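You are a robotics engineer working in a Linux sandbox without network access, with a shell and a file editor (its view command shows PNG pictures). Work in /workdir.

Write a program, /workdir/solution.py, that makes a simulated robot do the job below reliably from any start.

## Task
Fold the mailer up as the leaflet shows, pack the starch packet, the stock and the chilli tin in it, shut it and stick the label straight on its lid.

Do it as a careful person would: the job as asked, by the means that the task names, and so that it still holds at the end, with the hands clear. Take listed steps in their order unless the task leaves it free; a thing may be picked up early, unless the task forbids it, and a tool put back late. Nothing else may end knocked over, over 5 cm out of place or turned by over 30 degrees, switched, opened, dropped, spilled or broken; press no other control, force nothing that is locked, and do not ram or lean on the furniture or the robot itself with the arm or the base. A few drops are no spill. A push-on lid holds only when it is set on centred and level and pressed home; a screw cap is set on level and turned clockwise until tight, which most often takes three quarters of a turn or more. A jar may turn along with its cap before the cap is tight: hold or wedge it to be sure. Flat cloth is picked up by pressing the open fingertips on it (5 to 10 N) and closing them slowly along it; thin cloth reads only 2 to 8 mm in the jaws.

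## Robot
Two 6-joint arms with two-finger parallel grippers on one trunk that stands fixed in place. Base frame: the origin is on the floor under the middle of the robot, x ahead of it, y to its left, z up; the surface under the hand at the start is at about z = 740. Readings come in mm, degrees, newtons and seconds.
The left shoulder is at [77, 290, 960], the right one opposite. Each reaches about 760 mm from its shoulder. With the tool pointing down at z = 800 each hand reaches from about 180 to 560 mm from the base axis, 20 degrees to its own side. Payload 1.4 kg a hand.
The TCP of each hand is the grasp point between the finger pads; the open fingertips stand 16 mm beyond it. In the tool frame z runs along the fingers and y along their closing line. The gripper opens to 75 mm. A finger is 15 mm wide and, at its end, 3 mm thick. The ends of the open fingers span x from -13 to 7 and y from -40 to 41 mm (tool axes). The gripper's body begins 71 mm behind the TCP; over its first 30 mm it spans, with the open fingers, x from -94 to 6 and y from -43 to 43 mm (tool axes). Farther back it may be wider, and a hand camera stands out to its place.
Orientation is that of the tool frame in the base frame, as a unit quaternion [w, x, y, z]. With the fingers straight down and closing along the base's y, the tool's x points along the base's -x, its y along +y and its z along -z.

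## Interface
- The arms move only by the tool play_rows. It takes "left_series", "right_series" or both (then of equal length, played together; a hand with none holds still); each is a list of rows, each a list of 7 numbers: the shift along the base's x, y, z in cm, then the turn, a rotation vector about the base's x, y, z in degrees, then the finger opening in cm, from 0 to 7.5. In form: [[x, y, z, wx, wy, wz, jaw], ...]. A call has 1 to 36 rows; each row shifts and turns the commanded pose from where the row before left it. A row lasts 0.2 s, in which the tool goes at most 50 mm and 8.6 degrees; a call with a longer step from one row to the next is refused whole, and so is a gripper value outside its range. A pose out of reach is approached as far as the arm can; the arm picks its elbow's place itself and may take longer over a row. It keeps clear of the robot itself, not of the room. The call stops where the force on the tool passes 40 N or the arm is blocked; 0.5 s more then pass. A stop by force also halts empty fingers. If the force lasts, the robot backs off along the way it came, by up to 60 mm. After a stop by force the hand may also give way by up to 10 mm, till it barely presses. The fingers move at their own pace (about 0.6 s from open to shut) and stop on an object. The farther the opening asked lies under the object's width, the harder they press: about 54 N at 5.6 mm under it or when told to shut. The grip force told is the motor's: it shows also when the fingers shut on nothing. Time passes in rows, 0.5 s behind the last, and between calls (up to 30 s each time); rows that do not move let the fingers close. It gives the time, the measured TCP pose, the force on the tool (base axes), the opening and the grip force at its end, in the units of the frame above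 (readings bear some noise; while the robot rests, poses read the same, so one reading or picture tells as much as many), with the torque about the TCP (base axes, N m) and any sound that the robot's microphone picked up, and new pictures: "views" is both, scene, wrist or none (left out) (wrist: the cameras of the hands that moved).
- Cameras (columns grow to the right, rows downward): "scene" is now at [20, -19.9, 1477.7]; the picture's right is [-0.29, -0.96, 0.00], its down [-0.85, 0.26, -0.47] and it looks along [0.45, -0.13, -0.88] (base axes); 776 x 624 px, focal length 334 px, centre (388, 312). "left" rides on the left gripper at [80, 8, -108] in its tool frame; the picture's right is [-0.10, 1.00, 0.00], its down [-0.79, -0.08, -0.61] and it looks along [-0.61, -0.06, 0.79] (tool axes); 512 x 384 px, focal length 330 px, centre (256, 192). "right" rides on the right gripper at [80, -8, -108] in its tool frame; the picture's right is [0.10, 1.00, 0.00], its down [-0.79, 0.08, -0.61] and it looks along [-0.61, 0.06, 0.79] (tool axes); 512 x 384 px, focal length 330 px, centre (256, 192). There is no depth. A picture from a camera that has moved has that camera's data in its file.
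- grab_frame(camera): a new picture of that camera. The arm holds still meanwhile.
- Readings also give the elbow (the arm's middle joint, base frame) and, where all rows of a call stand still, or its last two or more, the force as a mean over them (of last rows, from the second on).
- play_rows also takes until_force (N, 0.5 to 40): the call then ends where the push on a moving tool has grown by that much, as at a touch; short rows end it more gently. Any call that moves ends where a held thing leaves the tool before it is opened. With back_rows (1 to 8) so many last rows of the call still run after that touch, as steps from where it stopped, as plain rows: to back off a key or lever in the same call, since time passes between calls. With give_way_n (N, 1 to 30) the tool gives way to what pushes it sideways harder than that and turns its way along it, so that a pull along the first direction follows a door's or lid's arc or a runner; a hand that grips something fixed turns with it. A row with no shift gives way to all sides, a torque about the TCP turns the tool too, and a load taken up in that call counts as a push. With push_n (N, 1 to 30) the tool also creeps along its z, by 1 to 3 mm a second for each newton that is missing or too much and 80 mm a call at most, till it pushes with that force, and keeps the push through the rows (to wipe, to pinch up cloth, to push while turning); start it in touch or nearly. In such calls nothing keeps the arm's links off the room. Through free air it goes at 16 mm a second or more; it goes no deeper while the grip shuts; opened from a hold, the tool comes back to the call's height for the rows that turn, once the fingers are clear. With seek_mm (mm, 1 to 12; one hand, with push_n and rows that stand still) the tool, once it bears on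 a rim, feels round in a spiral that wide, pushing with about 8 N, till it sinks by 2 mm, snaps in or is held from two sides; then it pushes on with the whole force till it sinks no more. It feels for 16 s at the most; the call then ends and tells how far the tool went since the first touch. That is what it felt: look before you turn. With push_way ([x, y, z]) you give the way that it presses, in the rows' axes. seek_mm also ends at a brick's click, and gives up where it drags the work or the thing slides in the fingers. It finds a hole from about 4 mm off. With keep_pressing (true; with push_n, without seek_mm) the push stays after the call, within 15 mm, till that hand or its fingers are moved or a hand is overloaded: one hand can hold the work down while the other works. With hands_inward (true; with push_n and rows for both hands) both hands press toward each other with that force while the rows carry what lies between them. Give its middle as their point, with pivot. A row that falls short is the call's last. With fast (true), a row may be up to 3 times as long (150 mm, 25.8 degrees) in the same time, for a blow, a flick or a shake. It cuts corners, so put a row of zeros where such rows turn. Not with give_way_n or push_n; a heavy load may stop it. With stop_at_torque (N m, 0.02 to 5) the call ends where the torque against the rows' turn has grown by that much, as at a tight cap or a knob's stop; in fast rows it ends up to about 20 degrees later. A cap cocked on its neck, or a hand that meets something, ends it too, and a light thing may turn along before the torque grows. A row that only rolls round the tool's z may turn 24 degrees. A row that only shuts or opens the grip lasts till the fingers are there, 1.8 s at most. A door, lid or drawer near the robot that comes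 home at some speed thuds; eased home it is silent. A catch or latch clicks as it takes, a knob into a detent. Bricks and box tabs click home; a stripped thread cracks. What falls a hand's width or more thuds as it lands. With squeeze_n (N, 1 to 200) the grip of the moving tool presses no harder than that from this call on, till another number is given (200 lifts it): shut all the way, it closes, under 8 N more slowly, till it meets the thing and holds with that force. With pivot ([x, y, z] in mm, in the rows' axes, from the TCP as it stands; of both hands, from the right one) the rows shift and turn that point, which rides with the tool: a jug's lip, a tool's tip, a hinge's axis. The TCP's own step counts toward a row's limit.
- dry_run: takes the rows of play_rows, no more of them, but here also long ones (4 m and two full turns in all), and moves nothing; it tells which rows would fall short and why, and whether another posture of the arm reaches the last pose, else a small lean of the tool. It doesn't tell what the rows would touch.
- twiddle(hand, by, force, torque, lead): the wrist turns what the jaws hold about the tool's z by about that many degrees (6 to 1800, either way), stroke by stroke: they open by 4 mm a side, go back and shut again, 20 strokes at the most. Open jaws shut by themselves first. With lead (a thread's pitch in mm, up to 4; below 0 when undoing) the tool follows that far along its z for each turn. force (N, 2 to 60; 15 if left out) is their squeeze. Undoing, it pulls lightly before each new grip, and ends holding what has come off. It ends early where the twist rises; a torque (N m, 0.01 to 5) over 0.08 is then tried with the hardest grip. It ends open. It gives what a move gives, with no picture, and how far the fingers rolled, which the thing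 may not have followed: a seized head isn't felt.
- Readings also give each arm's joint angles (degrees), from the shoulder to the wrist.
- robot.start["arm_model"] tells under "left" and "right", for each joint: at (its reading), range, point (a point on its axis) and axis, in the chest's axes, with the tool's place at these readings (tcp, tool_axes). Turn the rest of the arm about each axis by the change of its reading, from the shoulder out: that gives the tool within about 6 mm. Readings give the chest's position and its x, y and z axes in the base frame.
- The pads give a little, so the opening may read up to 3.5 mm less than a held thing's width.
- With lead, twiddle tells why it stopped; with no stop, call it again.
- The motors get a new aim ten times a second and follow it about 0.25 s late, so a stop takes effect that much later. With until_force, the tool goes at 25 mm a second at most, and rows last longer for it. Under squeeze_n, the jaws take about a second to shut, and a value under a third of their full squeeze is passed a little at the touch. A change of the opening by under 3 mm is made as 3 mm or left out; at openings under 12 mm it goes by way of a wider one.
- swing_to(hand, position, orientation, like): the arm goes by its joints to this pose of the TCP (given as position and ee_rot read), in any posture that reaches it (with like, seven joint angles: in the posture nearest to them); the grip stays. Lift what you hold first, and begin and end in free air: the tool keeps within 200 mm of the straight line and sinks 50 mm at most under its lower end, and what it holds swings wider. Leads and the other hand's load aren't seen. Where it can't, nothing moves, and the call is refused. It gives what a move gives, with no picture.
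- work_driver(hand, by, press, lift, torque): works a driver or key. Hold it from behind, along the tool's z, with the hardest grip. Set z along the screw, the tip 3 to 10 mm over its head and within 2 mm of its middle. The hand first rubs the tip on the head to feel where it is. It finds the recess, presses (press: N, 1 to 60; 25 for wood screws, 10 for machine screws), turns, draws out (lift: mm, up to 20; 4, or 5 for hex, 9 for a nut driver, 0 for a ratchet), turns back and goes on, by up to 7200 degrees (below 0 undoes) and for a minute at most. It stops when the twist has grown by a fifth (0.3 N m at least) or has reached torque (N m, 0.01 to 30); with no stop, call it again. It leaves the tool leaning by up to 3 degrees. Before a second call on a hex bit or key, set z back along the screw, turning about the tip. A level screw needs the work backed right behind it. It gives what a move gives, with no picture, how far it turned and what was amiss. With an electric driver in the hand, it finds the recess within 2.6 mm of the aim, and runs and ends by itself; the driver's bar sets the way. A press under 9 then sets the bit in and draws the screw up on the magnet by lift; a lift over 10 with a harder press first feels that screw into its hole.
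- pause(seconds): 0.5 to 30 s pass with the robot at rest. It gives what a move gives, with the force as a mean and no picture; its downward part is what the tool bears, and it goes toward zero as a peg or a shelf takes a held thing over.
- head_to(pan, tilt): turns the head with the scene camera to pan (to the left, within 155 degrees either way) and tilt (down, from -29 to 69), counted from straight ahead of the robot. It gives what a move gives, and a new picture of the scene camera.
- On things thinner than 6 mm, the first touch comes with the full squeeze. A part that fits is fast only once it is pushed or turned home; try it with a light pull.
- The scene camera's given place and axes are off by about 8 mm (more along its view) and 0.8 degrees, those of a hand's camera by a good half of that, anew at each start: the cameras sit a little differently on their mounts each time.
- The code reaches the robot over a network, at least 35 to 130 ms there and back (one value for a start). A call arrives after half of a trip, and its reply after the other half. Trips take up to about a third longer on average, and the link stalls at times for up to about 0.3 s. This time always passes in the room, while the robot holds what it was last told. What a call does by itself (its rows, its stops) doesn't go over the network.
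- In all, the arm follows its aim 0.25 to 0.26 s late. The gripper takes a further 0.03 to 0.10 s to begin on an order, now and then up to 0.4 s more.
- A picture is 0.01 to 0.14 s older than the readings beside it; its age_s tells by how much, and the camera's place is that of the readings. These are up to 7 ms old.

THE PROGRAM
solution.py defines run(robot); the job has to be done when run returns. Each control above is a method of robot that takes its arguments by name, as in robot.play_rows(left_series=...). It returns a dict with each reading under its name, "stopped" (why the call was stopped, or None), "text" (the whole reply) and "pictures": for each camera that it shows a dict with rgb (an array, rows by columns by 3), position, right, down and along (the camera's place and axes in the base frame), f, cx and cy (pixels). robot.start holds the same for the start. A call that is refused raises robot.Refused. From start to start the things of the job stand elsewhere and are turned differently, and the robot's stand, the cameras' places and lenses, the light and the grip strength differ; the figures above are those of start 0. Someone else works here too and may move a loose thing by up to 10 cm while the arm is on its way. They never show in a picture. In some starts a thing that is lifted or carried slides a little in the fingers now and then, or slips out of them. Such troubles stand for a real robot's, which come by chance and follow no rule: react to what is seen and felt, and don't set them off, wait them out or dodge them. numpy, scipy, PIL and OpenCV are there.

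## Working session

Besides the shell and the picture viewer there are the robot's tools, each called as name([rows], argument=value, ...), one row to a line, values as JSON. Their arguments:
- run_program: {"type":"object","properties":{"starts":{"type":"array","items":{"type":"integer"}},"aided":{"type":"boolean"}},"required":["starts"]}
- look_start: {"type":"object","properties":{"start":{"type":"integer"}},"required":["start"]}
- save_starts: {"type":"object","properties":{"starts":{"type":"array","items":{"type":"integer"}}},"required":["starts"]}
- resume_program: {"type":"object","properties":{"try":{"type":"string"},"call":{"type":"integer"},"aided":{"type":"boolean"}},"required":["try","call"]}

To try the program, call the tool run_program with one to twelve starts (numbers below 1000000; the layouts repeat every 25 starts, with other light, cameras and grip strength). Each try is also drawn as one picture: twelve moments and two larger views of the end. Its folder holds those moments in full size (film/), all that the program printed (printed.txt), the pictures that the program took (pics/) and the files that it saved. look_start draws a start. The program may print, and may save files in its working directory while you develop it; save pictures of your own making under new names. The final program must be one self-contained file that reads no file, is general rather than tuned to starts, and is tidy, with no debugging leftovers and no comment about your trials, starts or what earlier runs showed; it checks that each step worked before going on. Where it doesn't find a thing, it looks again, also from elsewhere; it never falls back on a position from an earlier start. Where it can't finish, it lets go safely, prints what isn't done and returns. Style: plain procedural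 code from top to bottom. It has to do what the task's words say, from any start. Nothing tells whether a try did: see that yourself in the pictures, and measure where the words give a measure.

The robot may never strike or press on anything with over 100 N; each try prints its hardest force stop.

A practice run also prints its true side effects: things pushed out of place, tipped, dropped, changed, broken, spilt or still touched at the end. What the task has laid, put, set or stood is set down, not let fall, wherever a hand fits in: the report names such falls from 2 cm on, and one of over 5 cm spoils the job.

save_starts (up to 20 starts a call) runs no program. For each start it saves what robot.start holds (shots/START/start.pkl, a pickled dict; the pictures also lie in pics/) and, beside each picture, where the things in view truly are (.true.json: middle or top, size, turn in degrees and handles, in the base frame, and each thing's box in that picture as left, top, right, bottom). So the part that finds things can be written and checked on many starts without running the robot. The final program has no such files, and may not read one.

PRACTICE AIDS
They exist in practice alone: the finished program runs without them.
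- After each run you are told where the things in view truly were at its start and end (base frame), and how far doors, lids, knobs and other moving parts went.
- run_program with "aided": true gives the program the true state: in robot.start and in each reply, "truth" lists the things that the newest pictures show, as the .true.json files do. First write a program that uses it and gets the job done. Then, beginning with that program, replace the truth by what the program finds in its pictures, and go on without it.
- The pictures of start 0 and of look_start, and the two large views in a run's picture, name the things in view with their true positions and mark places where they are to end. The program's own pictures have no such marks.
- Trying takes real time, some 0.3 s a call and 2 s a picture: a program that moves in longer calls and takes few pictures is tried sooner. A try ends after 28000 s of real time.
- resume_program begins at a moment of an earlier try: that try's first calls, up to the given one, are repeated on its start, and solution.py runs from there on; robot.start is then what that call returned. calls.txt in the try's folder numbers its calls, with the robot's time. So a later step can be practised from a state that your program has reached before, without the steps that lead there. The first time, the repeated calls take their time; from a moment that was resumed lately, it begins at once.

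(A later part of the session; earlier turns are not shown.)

```bash
cd /workdir && ls && wc -l src/*.py
```

```text
dev
pics
runs
shots
solution.py
src
start0
    5 src/build.py
   97 src/dev.py
   21 src/m.py
   30 src/off.py
  234 src/p1.py
   63 src/p2.py
  273 src/p3.py
  125 src/p4.py
  237 src/p5.py
  121 src/p6.py
  153 src/p7.py
  224 src/p8.py
   47 src/p9.py
   22 src/v.py
   15 src/ve.py
 1667 total
```

```bash
cd /workdir && cat src/p1.py src/p2.py
```

```text
"""Folds the mailer, packs it, shuts it and labels it.

Lengths are in mm, angles in degrees, forces in N. The mailer's frame has its origin on the table under the middle
of the base, u toward the lid, v to the left and z up. Hand poses are written for the left hand in that frame and are
mirrored for the right one. An aim is (TCP, tool axes, jaw opening, force that the fingertips are to exert).
"""
import re

import cv2
import numpy as np
from scipy.optimize import least_squares
from scipy.spatial.transform import Rotation

LEFT, RIGHT, HEAD = 1, -1, 0
HANDS = (LEFT, RIGHT)
NAME = {LEFT: 'left', RIGHT: 'right', HEAD: 'scene'}
TABLE = 740.0
UP = np.array([0.0, 0, 1])
NO_PUSH = np.zeros(3)
S = {}


class Trouble(Exception):
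    """A step did not go as planned."""


def require(condition, complaint):
    if not condition:
        raise Trouble(complaint)


# ---------------------------------------------------------------- arms

DOWN = np.diag([-1.0, 1.0, -1.0])
MIRROR = np.diag([1.0, -1.0, 1.0])
TIP, PALM = np.array([2.0, 0, 16]), np.array([6.0, 0, -71])
LINKS = np.array([[20.1, 0, 0], [0, 0, 263.8], [-60.1, 0, 244.9], [0, 0, 73.8], [0, 0, 0], [43.9, 0, 166.3]])
LOWEST = np.array([-146.0, -86, 16, -88, 4, -118])
HIGHEST = np.array([171.0, 116, 173, 88, 176, 118])
STIFFNESS = np.array([80.0, 72, 65, 13, 13, 10])  # N m per radian
DEAD_BAND = np.array([0.18, 0.62, 0.4, 0.25, 0.3, 0.3])


def cos_sin(degrees):
    return np.cos(np.radians(degrees)), np.sin(np.radians(degrees))


def turn(vector):
    return Rotation.from_rotvec(vector, degrees=True).as_matrix()


def turn_of(R):
    return Rotation.from_matrix(R).as_rotvec(degrees=True)


def spin(axis, degrees):
    c, s = cos_sin(degrees)
    i, j = (axis + 1) % 3, (axis + 2) % 3
    R = np.eye(3)
    R[i, i], R[i, j], R[j, i], R[j, j] = c, -s, s, c
    return R


def forward(side, q):
    """TCP and tool axes at these joint angles, with a point on each joint's axis and that axis."""
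    p, R, points, axes = np.array([60.0, side * 300, 959.8]), np.eye(3), [], []
    for angle, axis, sign, link in zip(q - [0, 0, 0, 0, 90, 0], (2, 1, 1, 1, 0, 2), (-side, 1, 1, 1, -side, -side), LINKS):
        points.append(p)
        axes.append(sign * R[:, axis])
        R = R @ spin(axis, sign * angle)
        p = p + R @ link
    return p, R, np.array(points), np.array(axes)


def inverse(side, p, R):
    wrist = p - R @ LINKS[5] - [60, side * 300, 959.8]
    heading = np.degrees(np.arctan2(wrist[1], wrist[0]))
    local = spin(2, -heading) @ R
    pitch = np.degrees(np.arctan2(local[0, 2], local[2, 2])) % 360
    swing = np.degrees(np.arcsin(np.clip(local[1, 2], -1, 1)))
    rest = spin(0, swing) @ spin(1, -pitch) @ local
    roll = np.degrees(np.arctan2(rest[1, 0], rest[0, 0]))
    c, s = cos_sin(pitch)
    out, up = np.hypot(wrist[0], wrist[1]) - 20.1 - 73.8 * s, wrist[2] - 73.8 * c
    upper, lower = 263.8, np.hypot(60.1, 244.9)
    bend = np.arccos(np.clip((out ** 2 + up ** 2 - upper ** 2 - lower ** 2) / (2 * upper * lower), -1, 1))
    shoulder = np.degrees(np.arctan2(out, up) - np.arctan2(lower * np.sin(bend), upper + lower * np.cos(bend)))
    elbow = np.degrees(bend + np.arctan2(60.1, 244.9))
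    return np.array([-side * heading, shoulder, elbow, pitch - shoulder - elbow, 90 + side * swing, -side * roll])


def read_pose(side):
    w, x, y, z = S['reply'][NAME[side] + '_ee_rot']
    return np.array(S['reply'][NAME[side] + '_position'], float), Rotation.from_quat([x, y, z, w]).as_matrix()


def opening(side):
    return S['reply'][NAME[side] + '_width']


def joints_for(side, aim):
    """The joint readings at which the hand is truly at the aim."""
    return inverse(side, *aim[:2]) - S['errors'][side][:6]


def measured(side):
    return forward(side, inverse(side, *read_pose(side)) + S['errors'][side][:6])[:2]


def leeway(side, aim):
    """Degrees left to the nearest joint limit."""
    q = joints_for(side, aim)
    return min((q - LOWEST).min(), (HIGHEST - q).min())


def within_reach(side, aim, offset=TIP, margin=1):
    """The aim, leaned forward about its fingertip as far as elbow and wrist need it."""
    R, tip, axis = aim[1], aim[0] + aim[1] @ offset, mailer_frame()[1][:, 1]
    for _ in range(30):
        q = joints_for(side, (tip - R @ offset, R))
        excess = max(LOWEST[2] + 3 * margin - q[2], q[3] + margin - HIGHEST[3])
        if excess <= 0:
            break
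        R = turn(-min(2, 0.3 + excess / 3) * axis) @ R
    return tip - R @ offset, R, *aim[2:]


def tip_error(side):
    (p, R), aim = measured(side), S['aim'][side]
    return p + R @ TIP - aim[0] - aim[1] @ TIP


def rebase(side, jaw):
    S['command'][side] = read_pose(side)
    S['aim'][side] = (*measured(side), jaw, NO_PUSH)
    S['lead'][side] = np.zeros(6)


def trim(side):
    """In free air, takes what the hand lacks of its aim into the next command."""
    (p, R), wanted, command = read_pose(side), forward(side, np.clip(joints_for(side, S['aim'][side]), LOWEST, HIGHEST)), S['command'][side]
    S['command'][side] = command[0] + p - wanted[0], R @ wanted[1].T @ command[1]


def between(start, aims, speed):
    dense = []
    for aim in aims:
        (p, R, jaw, push), rotation = start, turn_of(aim[1] @ start[1].T)
        count = np.ceil(max(np.linalg.norm(aim[0] - p) / speed, np.linalg.norm(rotation) / min(7.0, 1 + speed / 2),
                            np.linalg.norm(aim[3] - push) / max(2.0, speed / 5), 1e-3))
        for share in np.arange(1, count + 1) / count:
            dense.append((p + share * (aim[0] - p), turn(share * rotation) @ R, jaw + share * (aim[2] - jaw), push + share * (aim[3] - push)))
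        start = aim
    return dense


def row_to(side, aim, contact):
    """The next row; it leads the soft joints by their dead band and by what the push bends them."""
    aim = within_reach(side, aim)
    q = joints_for(side, aim)
    S['lead'][side] = np.clip(S['lead'][side] + 2 * (q - joints_for(side, S['aim'][side])), -DEAD_BAND, DEAD_BAND)
    p, R, points, axes = forward(side, q)
    torque = np.cross(axes, (p + R @ contact - points) / 1000) @ aim[3]
    p, R = forward(side, np.clip(q + S['lead'][side] + np.degrees(torque / STIFFNESS), LOWEST, HIGHEST))[:2]
    shift, rotation = p - S['command'][side][0], turn_of(R @ S['command'][side][1].T)
    shift, rotation = shift / max(1, np.linalg.norm(shift) / 49), rotation / max(1, np.linalg.norm(rotation) / 8.5)
    S['command'][side] = S['command'][side][0] + shift, turn(rotation) @ S['command'][side][1]
    S['aim'][side] = aim
    return [*map(float, shift / 10), *map(float, rotation), float(np.clip(aim[2] / 10, 0, 7.5))]


def move(paths, speed=35, rest=0, free=False, views='none', contact=TIP, **options):
    """Moves the hands through their lists of aims at so many mm a row. free: they end in free air."""
    dense = {side: between(S['aim'][side], aims, speed) for side, aims in paths.items()}
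    done, count = 0, max(map(len, dense.values())) + rest
    while done < count:
        batch = range(done, min(count, done + 36))
        rows = {NAME[side] + '_series': [row_to(side, aims[min(i, len(aims) - 1)], contact) for i in batch] for side, aims in dense.items()}
        reply = S['reply'] = S['robot'].play_rows(**rows, **options, views=views if batch.stop == count else 'none')
        S['clicks'] += str(reply.get('heard')).count('click')
        done, stopped = batch.stop, reply['stopped'] or ''
        if 'left the tool' in stopped:  # card also jumps in the jaws; the callers check what they hold
            done = batch.start + int(re.search(r'\d+', stopped).group())
            count = max(count, done + 2)
            for side in HANDS:
                S['command'][side] = read_pose(side)
                dense.setdefault(side, [S['aim'][side]])
        elif stopped or any('out of reach' in key for key in reply):
            for side in HANDS if stopped else paths:
                rebase(side, 0 if S['aim'][side][2] == 0 and reply[NAME[side] + '_finger_force'] > 5 else opening(side))
            raise Trouble(stopped or 'a pose is out of reach')
    for side in paths if free else ():
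        trim(side)


def tool(yaw=0, lean=0, toward=0):
    """Fingers down, turned by yaw, their tips then leaning out toward a heading."""
    return spin(2, toward) @ spin(1, -lean) @ spin(2, yaw - toward) @ DOWN


def mailer_frame():
    return np.array([*S['mailer'][:2], TABLE]), spin(2, S['mailer'][5])


def pose(side, point, R, jaw, finger=0, push=NO_PUSH, frame=None):
    """The aim that puts a fingertip (finger 1 or -1; 0: midway) at the point."""
    origin, axes = frame or mailer_frame()
    flip = MIRROR if side == RIGHT else np.eye(3)
    R, tip, offset = axes @ flip @ R @ flip, origin + axes @ flip @ point, TIP + [0, side * finger * jaw / 2, 0]
    return within_reach(side, (tip - R @ offset, R, jaw, axes @ flip @ push), offset, 4)


def pressing(aim, force):
    return (*aim[:3], -force * UP)


def backed(aim, distance, jaw=None):
    return aim[0] - distance * aim[1][:, 2], aim[1], aim[2] if jaw is None else jaw, NO_PUSH


def raised(aim, height):
    return aim[0] + height * UP, aim[1], aim[2], NO_PUSH


def swung(aim, point, vector, force=0):
    """The aim turned about a point; point and rotation vector are in the mailer's frame."""
    origin, axes = mailer_frame()
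    centre, R = origin + axes @ point, turn(axes @ vector)
    return centre + R @ (aim[0] - centre), R @ aim[1], aim[2], -force * UP


def rise(side, height=130):
    aim = S['aim'][side]
    return [raised(aim, 0), raised(aim, max(0, TABLE + height - aim[0][2]))]


# ---------------------------------------------------------------- the mailer's panels

# name, parent, outline of the left half on the flat blank (u toward the lid, v to the left); the first point lies on the crease
MIDDLE = [('base', None, [(-61.5, 113), (61.5, 113)]),
          ('front', 'base', [(-61.5, 110), (-134, 110)]),
          ('back', 'base', [(61.5, 110), (134.5, 110)]),
          ('lid', 'back', [(134.5, 102), (254.5, 102)]),
          ('tuck', 'lid', [(254.5, 98), (300, 98), (314, 91), (320.5, 75)])]
SIDES = [('front ear', 'front', [(-63.5, 110), (-63.5, 167.5), (-115, 167.5), (-126, 152), (-130, 134), (-130, 110)]),
         ('back ear', 'back', [(63.5, 110), (63.5, 167.5), (115, 167.5), (126, 152), (130, 134), (130, 110)]),
         ('outer', 'base', [(-61.5, 113), (-61.5, 186), (61.5, 186), (61.5, 113)]),
         ('top', 'outer', [(-58, 186), (-58, 193), (58, 193), (58, 186)]),
         ('inner', 'top', [(-58, 193), (-55.5, 262.5), (55.5, 262.5), (58, 193)]),
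         ('wing', 'lid', [(136, 102), (139.5, 120), (150, 136), (167, 153), (186, 166.5), (224, 166.5), (246, 102)])]


def build_model():
    keys, parents, pivots, axes, outlines = [], [], [], [], []
    for name, parent, half in MIDDLE:
        keys.append(name)
        parents.append(parent)
        pivots.append([half[0][0], 0, 0])
        axes.append([0, -np.sign(half[0][0]), 0])
        outlines.append(np.array(half + [(u, -v) for u, v in half[::-1]]))
    for side in HANDS:
        for name, parent, outline in SIDES:
            keys.append((name, side))
            parents.append(parent if parent in keys else (parent, side))
            pivots.append([0, side * outline[0][1], 0])
            axes.append([side, 0, 0])
            outlines.append(np.array(outline) * [1, side])
    parents = [-1] + [keys.index(parent) for parent in parents[1:]]
    chart = np.full((700, 700), -1, np.int16)
    carries = np.eye(len(keys), dtype=bool)
    for k, outline in enumerate(outlines):
        cv2.fillPoly(chart, [np.round(outline[:, ::-1] + 350).astype(np.int32)], k)
        carries[k] |= carries[max(parents[k], 0)]
    edges = []
    for k, outline in enumerate(outlines):
        for a, b in zip(outline, np.roll(outline, -1, 0)):
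            length = np.linalg.norm(b - a)
            along, count = (b - a) / length, int(length / 9)
            out = np.array([along[1], -along[0]]) * np.sign((a - outline.mean(0)) @ [along[1], -along[0]])
            for share in (np.arange(count) + 0.5) / max(count, 1):
                point = a + share * (b - a)
                beyond = chart[tuple(np.round(point + 1.4 * out + 350).astype(int))]
                edges.append([*point, 0, *along, 0, *out, 0, k, beyond < 0 or (beyond != parents[k] and parents[beyond] != k)])
    edges = np.array(edges, float)
    return dict(keys=keys, parents=parents, pivots=np.array(pivots, float), axes=np.array(axes, float), chart=chart, carries=carries, outlines=outlines,
                points=edges[:, :3], along=edges[:, 3:6], out=edges[:, 6:9], panel=edges[:, 9].astype(int), cut=edges[:, 10] > 0)


M = build_model()


def panel_frames(origin, axes, angles):
    turns, shifts = [axes], [origin + 1.5 * axes[:, 2]]
    for parent, pivot, R in zip(M['parents'][1:], M['pivots'][1:], turn(M['axes'][1:] * angles[1:, None])):
        turns.append(turns[parent] @ R)
        shifts.append(shifts[parent] + turns[parent] @ pivot - turns[-1] @ pivot)
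    return np.array(turns), np.array(shifts)
```

```bash
cd /workdir && cat src/p3.py src/p4.py
```

```text
# ---------------------------------------------------------------- pictures

def tones(rgb):
    """Logarithm of the red, and of red over blue."""
    logs = cv2.log(rgb.astype(np.float32) + 8)
    return logs[..., 0], logs[..., 0] - logs[..., 2]


def foreign_mask(rgb, warm):
    """Where the picture shows neither card nor wood."""
    red, warmth = tones(rgb)
    needed = warm - np.interp(red, [4.0, 4.8], [0.07, 0.2])
    return cv2.morphologyEx((cv2.blur(warmth, (3, 3)) < needed).astype(np.uint8), cv2.MORPH_OPEN, np.ones((3, 3), np.uint8))


def edge_maps(rgb):
    """Strength (0 to 1) of steps and grooves in eight directions, in a mix of colours that hides the wood's grain."""
    red, warmth = tones(rgb)
    plain = cv2.GaussianBlur(red + 0.6 * warmth, (0, 0), 0.9)
    gx, gy = (cv2.Sobel(plain, -1, 1 - i, i, scale=1 / 8) for i in (0, 1))
    gxx, gxy, gyy = (cv2.Sobel(plain, -1, 2 - i, i, scale=1 / 4) for i in (0, 1, 2))
    maps = []
    y, x = np.mgrid[-3:4, -3:4]
    for c, s in zip(*map(np.ndarray.tolist, cos_sin(np.arange(8) * 22.5))):
        line = np.maximum(0, 1 - np.abs(c * x + s * y)) * (np.hypot(x, y) < 3.7)
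        line = (line / line.sum()).astype(np.float32)
        step, groove = (cv2.filter2D(g, -1, line) for g in (c * gx + s * gy, c * c * gxx + 2 * c * s * gxy + s * s * gyy))
        maps.append(step * step + 2 * np.maximum(groove, 0) ** 2)
    strongest = np.max(maps, 0)
    return maps / (cv2.dilate(strongest, np.ones((5, 5), np.uint8)) + 2 * cv2.blur(np.minimum(strongest, 4e-4), (15, 15)) + 1e-4)


def project(view, points):
    local = (points - view['position']) @ view['axes']
    return view['centre'] + view['f'] * local[..., :2] / np.maximum(local[..., 2:], 1)


def true_camera(view, errors):
    """Position and axes of a view's camera, given the errors of its arm's joints (6) and of its mount (6)."""
    position, axes = view['told']
    if view['camera'] == HEAD:
        return position + errors[6:9], turn(errors[9:]) @ axes
    (p0, R0), (p1, R1) = (forward(view['camera'], view['joints'] + offsets)[:2] for offsets in (0, errors[:6]))
    return p1 + R1 @ (R0.T @ (position - p0) + errors[6:9]), R1 @ turn(errors[9:]) @ R0.T @ axes


def plain_view(camera, picture):
    view = dict(camera=camera, rgb=picture['rgb'], f=picture['f'], centre=np.array([picture['cx'], picture['cy']]) - 0.5,
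                told=(np.array(picture['position'], float), np.array([picture['right'], picture['down'], picture['along']], float).T),
                joints=camera and inverse(camera, *read_pose(camera)))
    view['position'], view['axes'] = true_camera(view, S['errors'][camera])
    view['pivot'] = view['position'] if camera == HEAD else measured(camera)[0]
    return view


def edge_view(view):
    """The view, halved or cut to the table's middle, with its edge maps."""
    if view['camera'] == HEAD:
        corner = np.clip(project(view, np.array([450.0, 0, TABLE])) - [190, 160], 0, None).astype(int)
        view = dict(view, rgb=view['rgb'][corner[1]:corner[1] + 300, corner[0]:corner[0] + 380], centre=view['centre'] - corner)
    else:
        view = dict(view, rgb=cv2.resize(view['rgb'], None, fx=0.5, fy=0.5, interpolation=cv2.INTER_AREA), f=view['f'] / 2, centre=view['centre'] / 2 - 0.25)
    foreign = cv2.dilate(foreign_mask(view['rgb'], S['warm'][view['camera']]), np.ones((5, 5), np.uint8)) > 0
    foreign[[0, -1]] = foreign[:, [0, -1]] = True
    sharp = edge_maps(view['rgb']) * ~foreign
    broad = np.array([cv2.GaussianBlur(cv2.dilate(m, np.ones((3, 3), np.uint8)), (0, 0), 1.5) for m in sharp])
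    return dict(view, sharp=sharp, fine=(sharp - 0.25) * ~foreign, broad=(broad - 0.25) * ~foreign)


def fresh_views():
    return [plain_view(camera, S['reply']['pictures'][name]) for camera, name in NAME.items() if name in S['reply']['pictures']]


def lookup(maps, bins, pixels):
    cells = np.clip(pixels + 0.5, 0, np.array(maps.shape[:0:-1], pixels.dtype) - 1).astype(np.int32)
    return maps[bins, cells[..., 1], cells[..., 0]]


# ---------------------------------------------------------------- fitting the panels to pictures
# A fit's vector x holds the mailer's place and turn (6), each panel's crease angle, and a nudge (6) for each view.

HINGES, VIEWS = 6, 6 + len(M['keys'])


def mailer_axes(x):
    return spin(2, x[5]) @ spin(1, x[4]) @ spin(0, x[3])


def nudged(view, twist):
    R, pivot = turn(twist[3:]), view['pivot'] + twist[:3]
    return dict(view, position=pivot + R @ (view['position'] - view['pivot']), axes=R @ view['axes'], pivot=pivot)


def seen_edges(view, frames):
    """Points on the panels' edges that no other panel hides, with their pixels and directions."""
    turns, shifts = frames
    k = M['panel']

    def placed(flat):
        return np.einsum('nij,nj->ni', turns[k], flat)

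    eyes = np.einsum('kji,kj->ki', turns, view['position'] - shifts)
    inset = np.einsum('kji,nkj->nki', turns, (placed(M['points'] - 3 * M['out']) + shifts[k])[:, None] - shifts, optimize=True)
    behind = inset[..., 2] * np.sign(eyes[:, 2]) < -0.5
    share = eyes[:, 2] / np.where(behind, eyes[:, 2] - inset[..., 2], 1)
    cells = np.clip(eyes[:, :2] + share[..., None] * (inset - eyes)[..., :2] + 350.5, 0, 699).astype(int)
    hidden = (behind & (M['chart'][cells[..., 0], cells[..., 1]] == np.arange(len(turns)))).any(1)
    rim = M['cut'] & (((eyes[k] - M['points']) * M['out']).sum(1) > 0)
    points = placed(M['points'] + np.outer(np.where(rim, 0, 1.5 * np.sign(eyes[k, 2])), UP)) + shifts[k]
    pixels = project(view, points)
    along = project(view, points + placed(M['along'])) - pixels
    length = np.linalg.norm(along, axis=1) + 1e-6
    normals = along[:, ::-1] * [1, -1] / length[:, None]
    edges = dict(points=points, pixels=pixels, normals=normals, panel=k, weight=np.minimum(length * 9, 8) / 4,
                 bins=np.round(np.arctan2(normals[:, 1], normals[:, 0]) * 8 / np.pi).astype(int) % 8)
    inside = ((pixels > -25) & (pixels < np.add(view['rgb'].shape[1::-1], 25))).all(1)
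    keep = ~hidden & inside & ((points - view['position']) @ view['axes'][:, 2] > 40)
    return {key: value[keep] for key, value in edges.items()}


def model_edges(views, x, slopes=False):
    """The visible edge points in each view; slopes: with the change of their pixels per unit of each entry of x."""
    frames = turns, shifts = panel_frames(x[:3], mailer_axes(x), x[HINGES:VIEWS])
    hinge_axes, hinge_points = np.einsum('kij,kj->ki', turns, M['axes']), np.einsum('kij,kj->ki', turns, M['pivots']) + shifts
    found = []
    for i, view in enumerate(views):
        own = slice(VIEWS + 6 * i, VIEWS + 6 * i + 6)
        view = nudged(view, x[own])
        edges = seen_edges(view, frames)
        found.append(edges)
        if slopes:
            points = edges['points'][:, None]
            motion = np.zeros((len(points), len(x), 3))
            motion[:, :3] = np.eye(3)
            motion[:, 3:6] = np.radians(np.cross([turns[0][:, 0], spin(2, x[5])[:, 1], UP], points - x[:3]))
            motion[:, HINGES:VIEWS] = np.radians(np.cross(hinge_axes, points - hinge_points)) * M['carries'][edges['panel'], :, None]
            motion[:, own] = -np.concatenate([motion[:, :3], np.radians(np.cross(np.eye(3), points - view['pivot']))], 1)
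            local, motion = (points - view['position']) @ view['axes'], motion @ view['axes']
            edges['slopes'] = view['f'] * (motion[..., :2] - motion[..., 2:] * local[..., :2] / local[..., 2:]) / local[..., 2:]
    return found


def agreement(views, x, kind='fine'):
    """How much of the pictures' edge the model explains; edges of the model that coincide count once."""
    total = 0
    for view, edges in zip(views, model_edges(views, x)):
        pixels, normals = edges['pixels'].astype(np.float32), edges['normals'].astype(np.float32)
        across, along = ((pixels @ ways.T).T - (pixels * ways).sum(1)[:, None] for ways in (normals, normals[:, ::-1] * np.float32([1, -1])))
        overlap = np.maximum(0, 1 - (across / 2.5) ** 2) * np.maximum(0, 1 - np.abs(along) / 6) * (normals @ normals.T) ** 2
        total += lookup(view[kind], edges['bins'], pixels) @ (edges['weight'] / np.maximum(1, overlap @ edges['weight'] / 1.5))
    return total


def supported_share(views, x):
    """The share of the model's unhidden edge that the pictures bear out."""
    values = np.concatenate([lookup(view['fine'], edges['bins'], edges['pixels']) for view, edges in zip(views, model_edges(views, x))])
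    return (values > 0.05).sum() / ((values != 0).sum() + 10)


def refine(views, x, mean, spread, widths=(4, 3, 2, 1.5, 1.2, 1, 1)):
    """Draws the model's edges onto the nearest edges in the pictures. Returns x and its inverse covariance."""
    offsets = np.arange(-8, 8.1, 0.5)
    for width in widths:
        normal, pull = np.diag(spread ** -2.0), (mean - x) / spread ** 2
        for view, edges in zip(views, model_edges(views, x, True)):
            if not len(edges['bins']):
                continue
            spots = (edges['pixels'][:, None] + offsets[:, None] * edges['normals'][:, None]).astype(np.float32)
            height, breadth = view['rgb'].shape[:2]
            rows = np.clip(spots[..., 1], 0, height - 1) + height * edges['bins'][:, None].astype(np.float32)
            profile = cv2.remap(view['sharp'].reshape(-1, breadth), spots[..., 0], rows, cv2.INTER_LINEAR) ** 2
            peak = (profile * np.exp(-offsets ** 2 / (2 * width ** 2))).argmax(1)
            profile *= np.abs(offsets - offsets[peak, None]) <= 1.5
            miss = profile @ offsets / (profile.sum(1) + 1e-9)
            weight = edges['weight'] * profile.max(1) * np.exp(-miss ** 2 / (2 * (1.3 * width) ** 2)) / max(width, 1.2) ** 2
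            slopes = np.einsum('npi,ni->np', edges['slopes'], edges['normals'])
            normal += slopes.T * weight @ slopes
            pull += slopes.T @ (weight * miss)
        x = x + np.linalg.solve(normal, pull)
    return x, normal


def search(views, x, spread, count, keep):
    """The best of many random steps from x."""
    steps = (S['random'].standard_normal((count, len(x))) * spread).astype(np.float32)
    steps[0] = 0
    scores = np.zeros(count)
    for view, edges in zip(views, model_edges(views, x, True)):
        few = slice(None, None, 1 + len(edges['bins']) // 130)
        pixels = edges['pixels'][few].astype(np.float32) + np.tensordot(steps, edges['slopes'][few].astype(np.float32), (1, 1))
        scores += lookup(view['broad'], edges['bins'][few], pixels) @ edges['weight'][few] * few.step
    return x + steps[np.argsort(-scores)[:keep]]


def best_fit(views, guesses, mean, spread):
    fits = [refine(views, search(views, guess, spread * 0.3, 500, 1)[0], mean, spread) for guess in guesses]
    return max(fits, key=lambda fit: agreement(views, fit[0]) - 0.5 * (((fit[0] - mean) / spread) ** 2).sum())


def sweep_table(views, x, reach, turns, keep):
    """The best places for the mailer within reach (x, y) of where x has it, at each of these turns."""
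    shifts = np.mgrid[-reach[0]:reach[0]:6, -reach[1]:reach[1]:6, :1].reshape(3, -1).T.astype(np.float32)
    best = []
    for by in turns:
        guess = x + by * np.eye(len(x))[5]
        scores = np.zeros(len(shifts))
        for view, edges in zip(views, model_edges(views, guess)):
            few = slice(None, None, 1 + len(edges['bins']) // 110)
            scores += lookup(view['broad'], edges['bins'][few], project(view, edges['points'][few] + shifts[:, None])) @ edges['weight'][few] * few.step
        guess[:3] += shifts[scores.argmax()]
        best.append((scores.max(), guess))
    return [guess for _, guess in sorted(best, key=lambda entry: -entry[0])[:keep]]


# ---------------------------------------------------------------- calibration on the flat blank

ARM_SPREAD = [1.2, 1.3, 1.8, 2.4, 1.6, 2.2, 4, 4, 5, 0.5, 0.5, 0.5]
ERROR_SPREAD = np.array([[0.01] * 6 + [8, 8, 10, 0.8, 0.8, 0.8], ARM_SPREAD, ARM_SPREAD])
OPEN_TIPS = np.array([[6, -39.5, 16], [6, 39.5, 16]])


def tip_pixels(view, errors):
    p, R = forward(view['camera'], view['joints'] + errors[:6])[:2]
    position, axes = true_camera(view, errors)
    return project(dict(view, position=position, axes=axes), p + OPEN_TIPS @ R.T)


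def fingertips(view):
    """Pixels of the open fingertips: the top ends of the two dark shapes near where they are expected."""
    tips = []
    for column, row in np.round(tip_pixels(view, np.zeros(12))).astype(int):
        patch = cv2.resize(view['rgb'][row - 35:row + 45, column - 35:column + 35].max(2), None, fx=4, fy=4, interpolation=cv2.INTER_CUBIC)
        light, dark = np.median(patch[:60]), np.percentile(patch[-60:], 10)
        count, labels, stats, _ = cv2.connectedComponentsWithStats((patch < (light + dark) / 2).astype(np.uint8))
        if count < 2 or light < 1.8 * dark:
            return None
        rows, columns = np.nonzero(labels == 1 + stats[1:, cv2.CC_STAT_AREA].argmax())
        tips.append([column - 35 + (columns[rows < rows.min() + 12].mean() + 0.5) / 4, row - 35 + rows.min() / 4])
    return np.array(tips)


def sight_blank(view, spread):
    """Where a camera is, reckoned from the flat blank that it sees, or None."""
    edges = edge_view(view)
    mean, spread = np.append(S['mailer'], np.zeros(6)), np.append(np.full(VIEWS, 1e-3), spread)
    x, normal = best_fit([edges], search([edges], mean, spread, 10000, 8), mean, spread)
    if supported_share([edges], x) < 0.5:
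        return None
    seen, (origin, axes) = nudged(view, x[VIEWS:]), mailer_frame()
    noise = np.linalg.inv(normal[VIEWS:, VIEWS:]) / 2 + np.diag([0.7, 0.7, 0.7, 0.04, 0.04, 0.04]) * (view['camera'] != HEAD)
    return dict(view=view, axes=axes.T @ seen['axes'], pivot=axes.T @ (seen['pivot'] - origin), arm=seen['axes'].T @ (seen['pivot'] - seen['position']),
                weights=np.linalg.cholesky(np.linalg.inv(noise)).T)


def solve_errors(sights, tips):
    """Finds the joints' and mounts' errors, and the blank's place, that explain all sights and the fingertips' pixels."""
    def misses(values):
        errors, origin, axes = values[3:].reshape(3, 12) * ERROR_SPREAD, np.array([*values[:2], TABLE]), spin(2, values[2])
        rows = [values[3:] / 3]
        for sight in sights:
            position, R = true_camera(sight['view'], errors[sight['view']['camera']])
            twist = np.append(origin + axes @ sight['pivot'] - position - R @ sight['arm'], turn_of(axes @ sight['axes'] @ R.T))
            rows.append(sight['weights'] @ twist / 3)
        for seen in tips.values():
            if seen:
                view = seen[0][0]
                rows.append((tip_pixels(view, errors[view['camera']]) - np.median([pixels for _, pixels in seen], 0)).ravel() / 4)
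        return np.concatenate(rows)

    values = least_squares(misses, np.append(S['mailer'][[0, 1, 5]], S['errors'] / ERROR_SPREAD), loss='soft_l1', max_nfev=12).x
    S['mailer'][[0, 1, 5]], S['errors'] = values[:3], values[3:].reshape(3, 12) * ERROR_SPREAD


# ---------------------------------------------------------------- keeping track of the mailer

NUDGE = {HEAD: [1.5, 1.5, 2.5, 0.15, 0.15, 0.15], LEFT: [1.5, 1.5, 1.5, 0.45, 0.45, 0.45], RIGHT: [1.5, 1.5, 1.5, 0.45, 0.45, 0.45]}


def slot(panel):
    return HINGES + M['keys'].index(panel)


def angle(panel):
    return S['mailer'][slot(panel)]


def scan_crease(views, x, mean, spread, entry):
    """x with the best angle for one crease."""
    trials = [x + (value - x[entry]) * np.eye(len(x))[entry] for value in mean[entry] + np.arange(-2.5, 2.51, 6 / spread[entry]) * spread[entry]]
    return max(trials, key=lambda trial: agreement(views, trial, 'broad') - 0.5 * ((trial[entry] - mean[entry]) / spread[entry]) ** 2)


def fit_mailer(views, start, shift, expect):
    """Fits the mailer from a place that is right to about shift; expect gives (angle, spread) for the creases that moved."""
    mean = np.r_[start[:2], TABLE, 0, 0, start[5:VIEWS], np.zeros(6 * len(views))]
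    spread = np.concatenate([[shift, shift, 0.5, 0.4, 0.4, shift / 3], np.full(VIEWS - HINGES, 2.5), *[NUDGE[view['camera']] for view in views]])
    spread[HINGES] = 1e-3
    for panel, (value, width) in expect.items():
        mean[slot(panel)], spread[slot(panel)] = value, width
    x = best_fit(views, search(views, mean, np.minimum(spread, 20), 5000, 4), mean, spread)[0]
    for entry in HINGES + np.nonzero(spread[HINGES:VIEWS] > 9)[0]:
        x = scan_crease(views, x, mean, spread, entry)
    return refine(views, x, mean, spread, (2, 1.5, 1.2, 1))[0]


def observe(*outcomes, shift=6):
    """Finds the mailer in the newest pictures, in the one of these outcomes that fits best. Returns how far it has moved."""
    views, outcomes = [edge_view(view) for view in fresh_views()], outcomes or [{}]

    def best(starts, shift):
        return max((fit_mailer(views, start, shift, expect) for start in starts for expect in outcomes), key=lambda x: agreement(views, x))

    x = best([S['mailer']], shift)
    if supported_share(views, x) < 0.58:
        centre = np.r_[S['mailer'][:6], x[HINGES:VIEWS], np.zeros(6 * len(views))]
        x = best([x] + sweep_table(views, centre, (126, 126), np.arange(-36, 37, 3), 2), 6)
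        require(supported_share(views, x) > 0.45, 'the mailer is not to be seen')
    moved = np.linalg.norm(x[:2] - S['mailer'][:2])
    S['mailer'] = x[:VIEWS]
    return moved


def park(side):
    place = np.clip(place_of(S['mailer']), [340, -150, -20], [440, 150, 20])
    return pose(side, [-50, 215, 180], tool(0, 10, -90), 50, frame=frame_at(place))


def look(*outcomes, shift=6):
    """Takes the hands that do not hold the mailer up to where their cameras see it, and finds it."""
    move({side: rise(side) + [park(side)] for side in HANDS if side not in S['holds']}, free=True, views='both')
    return observe(*outcomes, shift=shift)


def find_blank():
    """Finds the flat blank in the head's picture."""
    for tilt in (60, 52, 66):
        S['reply'] = S['robot'].head_to(pan=0, tilt=tilt)
        view = fresh_views()[0]
        columns, rows = project(view, np.mgrid[320:600:8, -150:150:8, TABLE:TABLE + 1].reshape(3, -1).T).astype(int).T
        S['warm'][HEAD] = np.median(tones(view['rgb'])[1][rows, columns])
        views, spread = [edge_view(view)], np.r_[40, 40, 0.01, 0.01, 0.01, 8, np.full(VIEWS - HINGES, 0.01), ERROR_SPREAD[HEAD, 6:]]
        guesses = sweep_table(views, np.r_[380, 0, TABLE, np.zeros(VIEWS + 3)], (140, 270), np.arange(-80, 81, 2.5), 4)
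        x = max((refine(views, guess, guess, spread)[0] for guess in guesses), key=lambda x: agreement(views, x))
        if supported_share(views, x) > 0.55:
            S['mailer'] = x[:VIEWS]
            return view
    raise Trouble('the blank is not to be seen')


def calibrate(scene):
    """Shows the flat blank to each hand's camera from several sides to learn where the hands truly are."""
    sights, tips = [sight_blank(scene, ERROR_SPREAD[HEAD, 6:])], {side: [] for side in HANDS}
    frame = np.array([np.clip(S['mailer'][0], 360, 410), np.clip(S['mailer'][1], -110, 110), TABLE]), np.eye(3)
    stations = [([0, 140, 170], tool(0, 10)), ([-40, 130, 115], tool(80, 8, -90)), ([0, 160, 135], spin(0, -50) @ tool(0, 22)),
                ([0, 160, 130], tool(-90, 45, -90)), ([-50, 175, 105], tool(-90, 35)), ([-20, 175, 110], tool(0, 15, -60))]
    for count, (point, R) in enumerate(stations):
        move({side: [pose(side, point, R, 75, frame=frame)] for side in HANDS}, rest=1, free=True, views='wrist')
        for view in fresh_views():
            S['warm'].setdefault(view['camera'], np.percentile(tones(view['rgb'])[1], 70))
            sights.append(sight_blank(view, np.repeat([7, 2] if count else [13, 3], 3)))
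            pixels = fingertips(view)
            if pixels is not None:
                tips[view['camera']].append((view, pixels))
        sights = [sight for sight in sights if sight]
        solve_errors(sights, tips)
    return all(sum(sight['view']['camera'] == side for sight in sights) >= 4 for side in HANDS)


def map_room(scene):
    """Distance to the nearest other thing for each 4 mm cell of the table; below zero inside one."""
    scene['position'], scene['axes'] = true_camera(scene, S['errors'][HEAD])
    cells = np.moveaxis(np.mgrid[0:1000:4, -700:700:4, TABLE:TABLE + 1][..., 0], 0, -1)
    taken = cv2.remap(foreign_mask(scene['rgb'], S['warm'][HEAD]), project(scene, cells).astype(np.float32), None, cv2.INTER_NEAREST)
    taken[:76] = 0
    S['room'] = 4 * (cv2.distanceTransform(1 - taken, cv2.DIST_L2, 5) - cv2.distanceTransform(taken, cv2.DIST_L2, 5))


def roomy_place(x, y, yaws, rear=320, wide=270):
    """The place (x, y, yaw) near (x, y) where the mailer, reaching so far to the rear and the sides, is clear of other things."""
    places = np.stack(np.meshgrid(np.arange(320, 460, 5), np.arange(-200, 201, 5), yaws), -1).reshape(-1, 3)
    u, v = np.clip(M['points'][M['cut']][::3, :2], [-wide, -wide], [rear, wide]).T
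    c, s = cos_sin(places[:, 2:])
    rows, columns = (places[:, :1] + c * u - s * v) / 4, (places[:, 1:2] + s * u + c * v + 700) / 4
    clear = S['room'][rows.astype(int), columns.astype(int)].min(1)
    cost = 40 * np.maximum(0, 20 - clear) ** 2 + (places[:, 0] - x) ** 2 + 0.6 * (places[:, 1] - y) ** 2 + 25 * places[:, 2] ** 2
    return places[cost.argmin()].astype(float)


def survey():
    table = np.array([0, 0, TABLE]), np.eye(3)
    move({side: rise(side, 230) + [pose(side, [290, 420, 250], tool(0, 10), 75, frame=table)] for side in HANDS}, free=True)
    S['errors'][:] = 0
    scene = find_blank()
    require(calibrate(scene), "the hands' cameras do not find the blank")
    require(look() < 6, 'the blank has been moved')
    map_room(scene)
```

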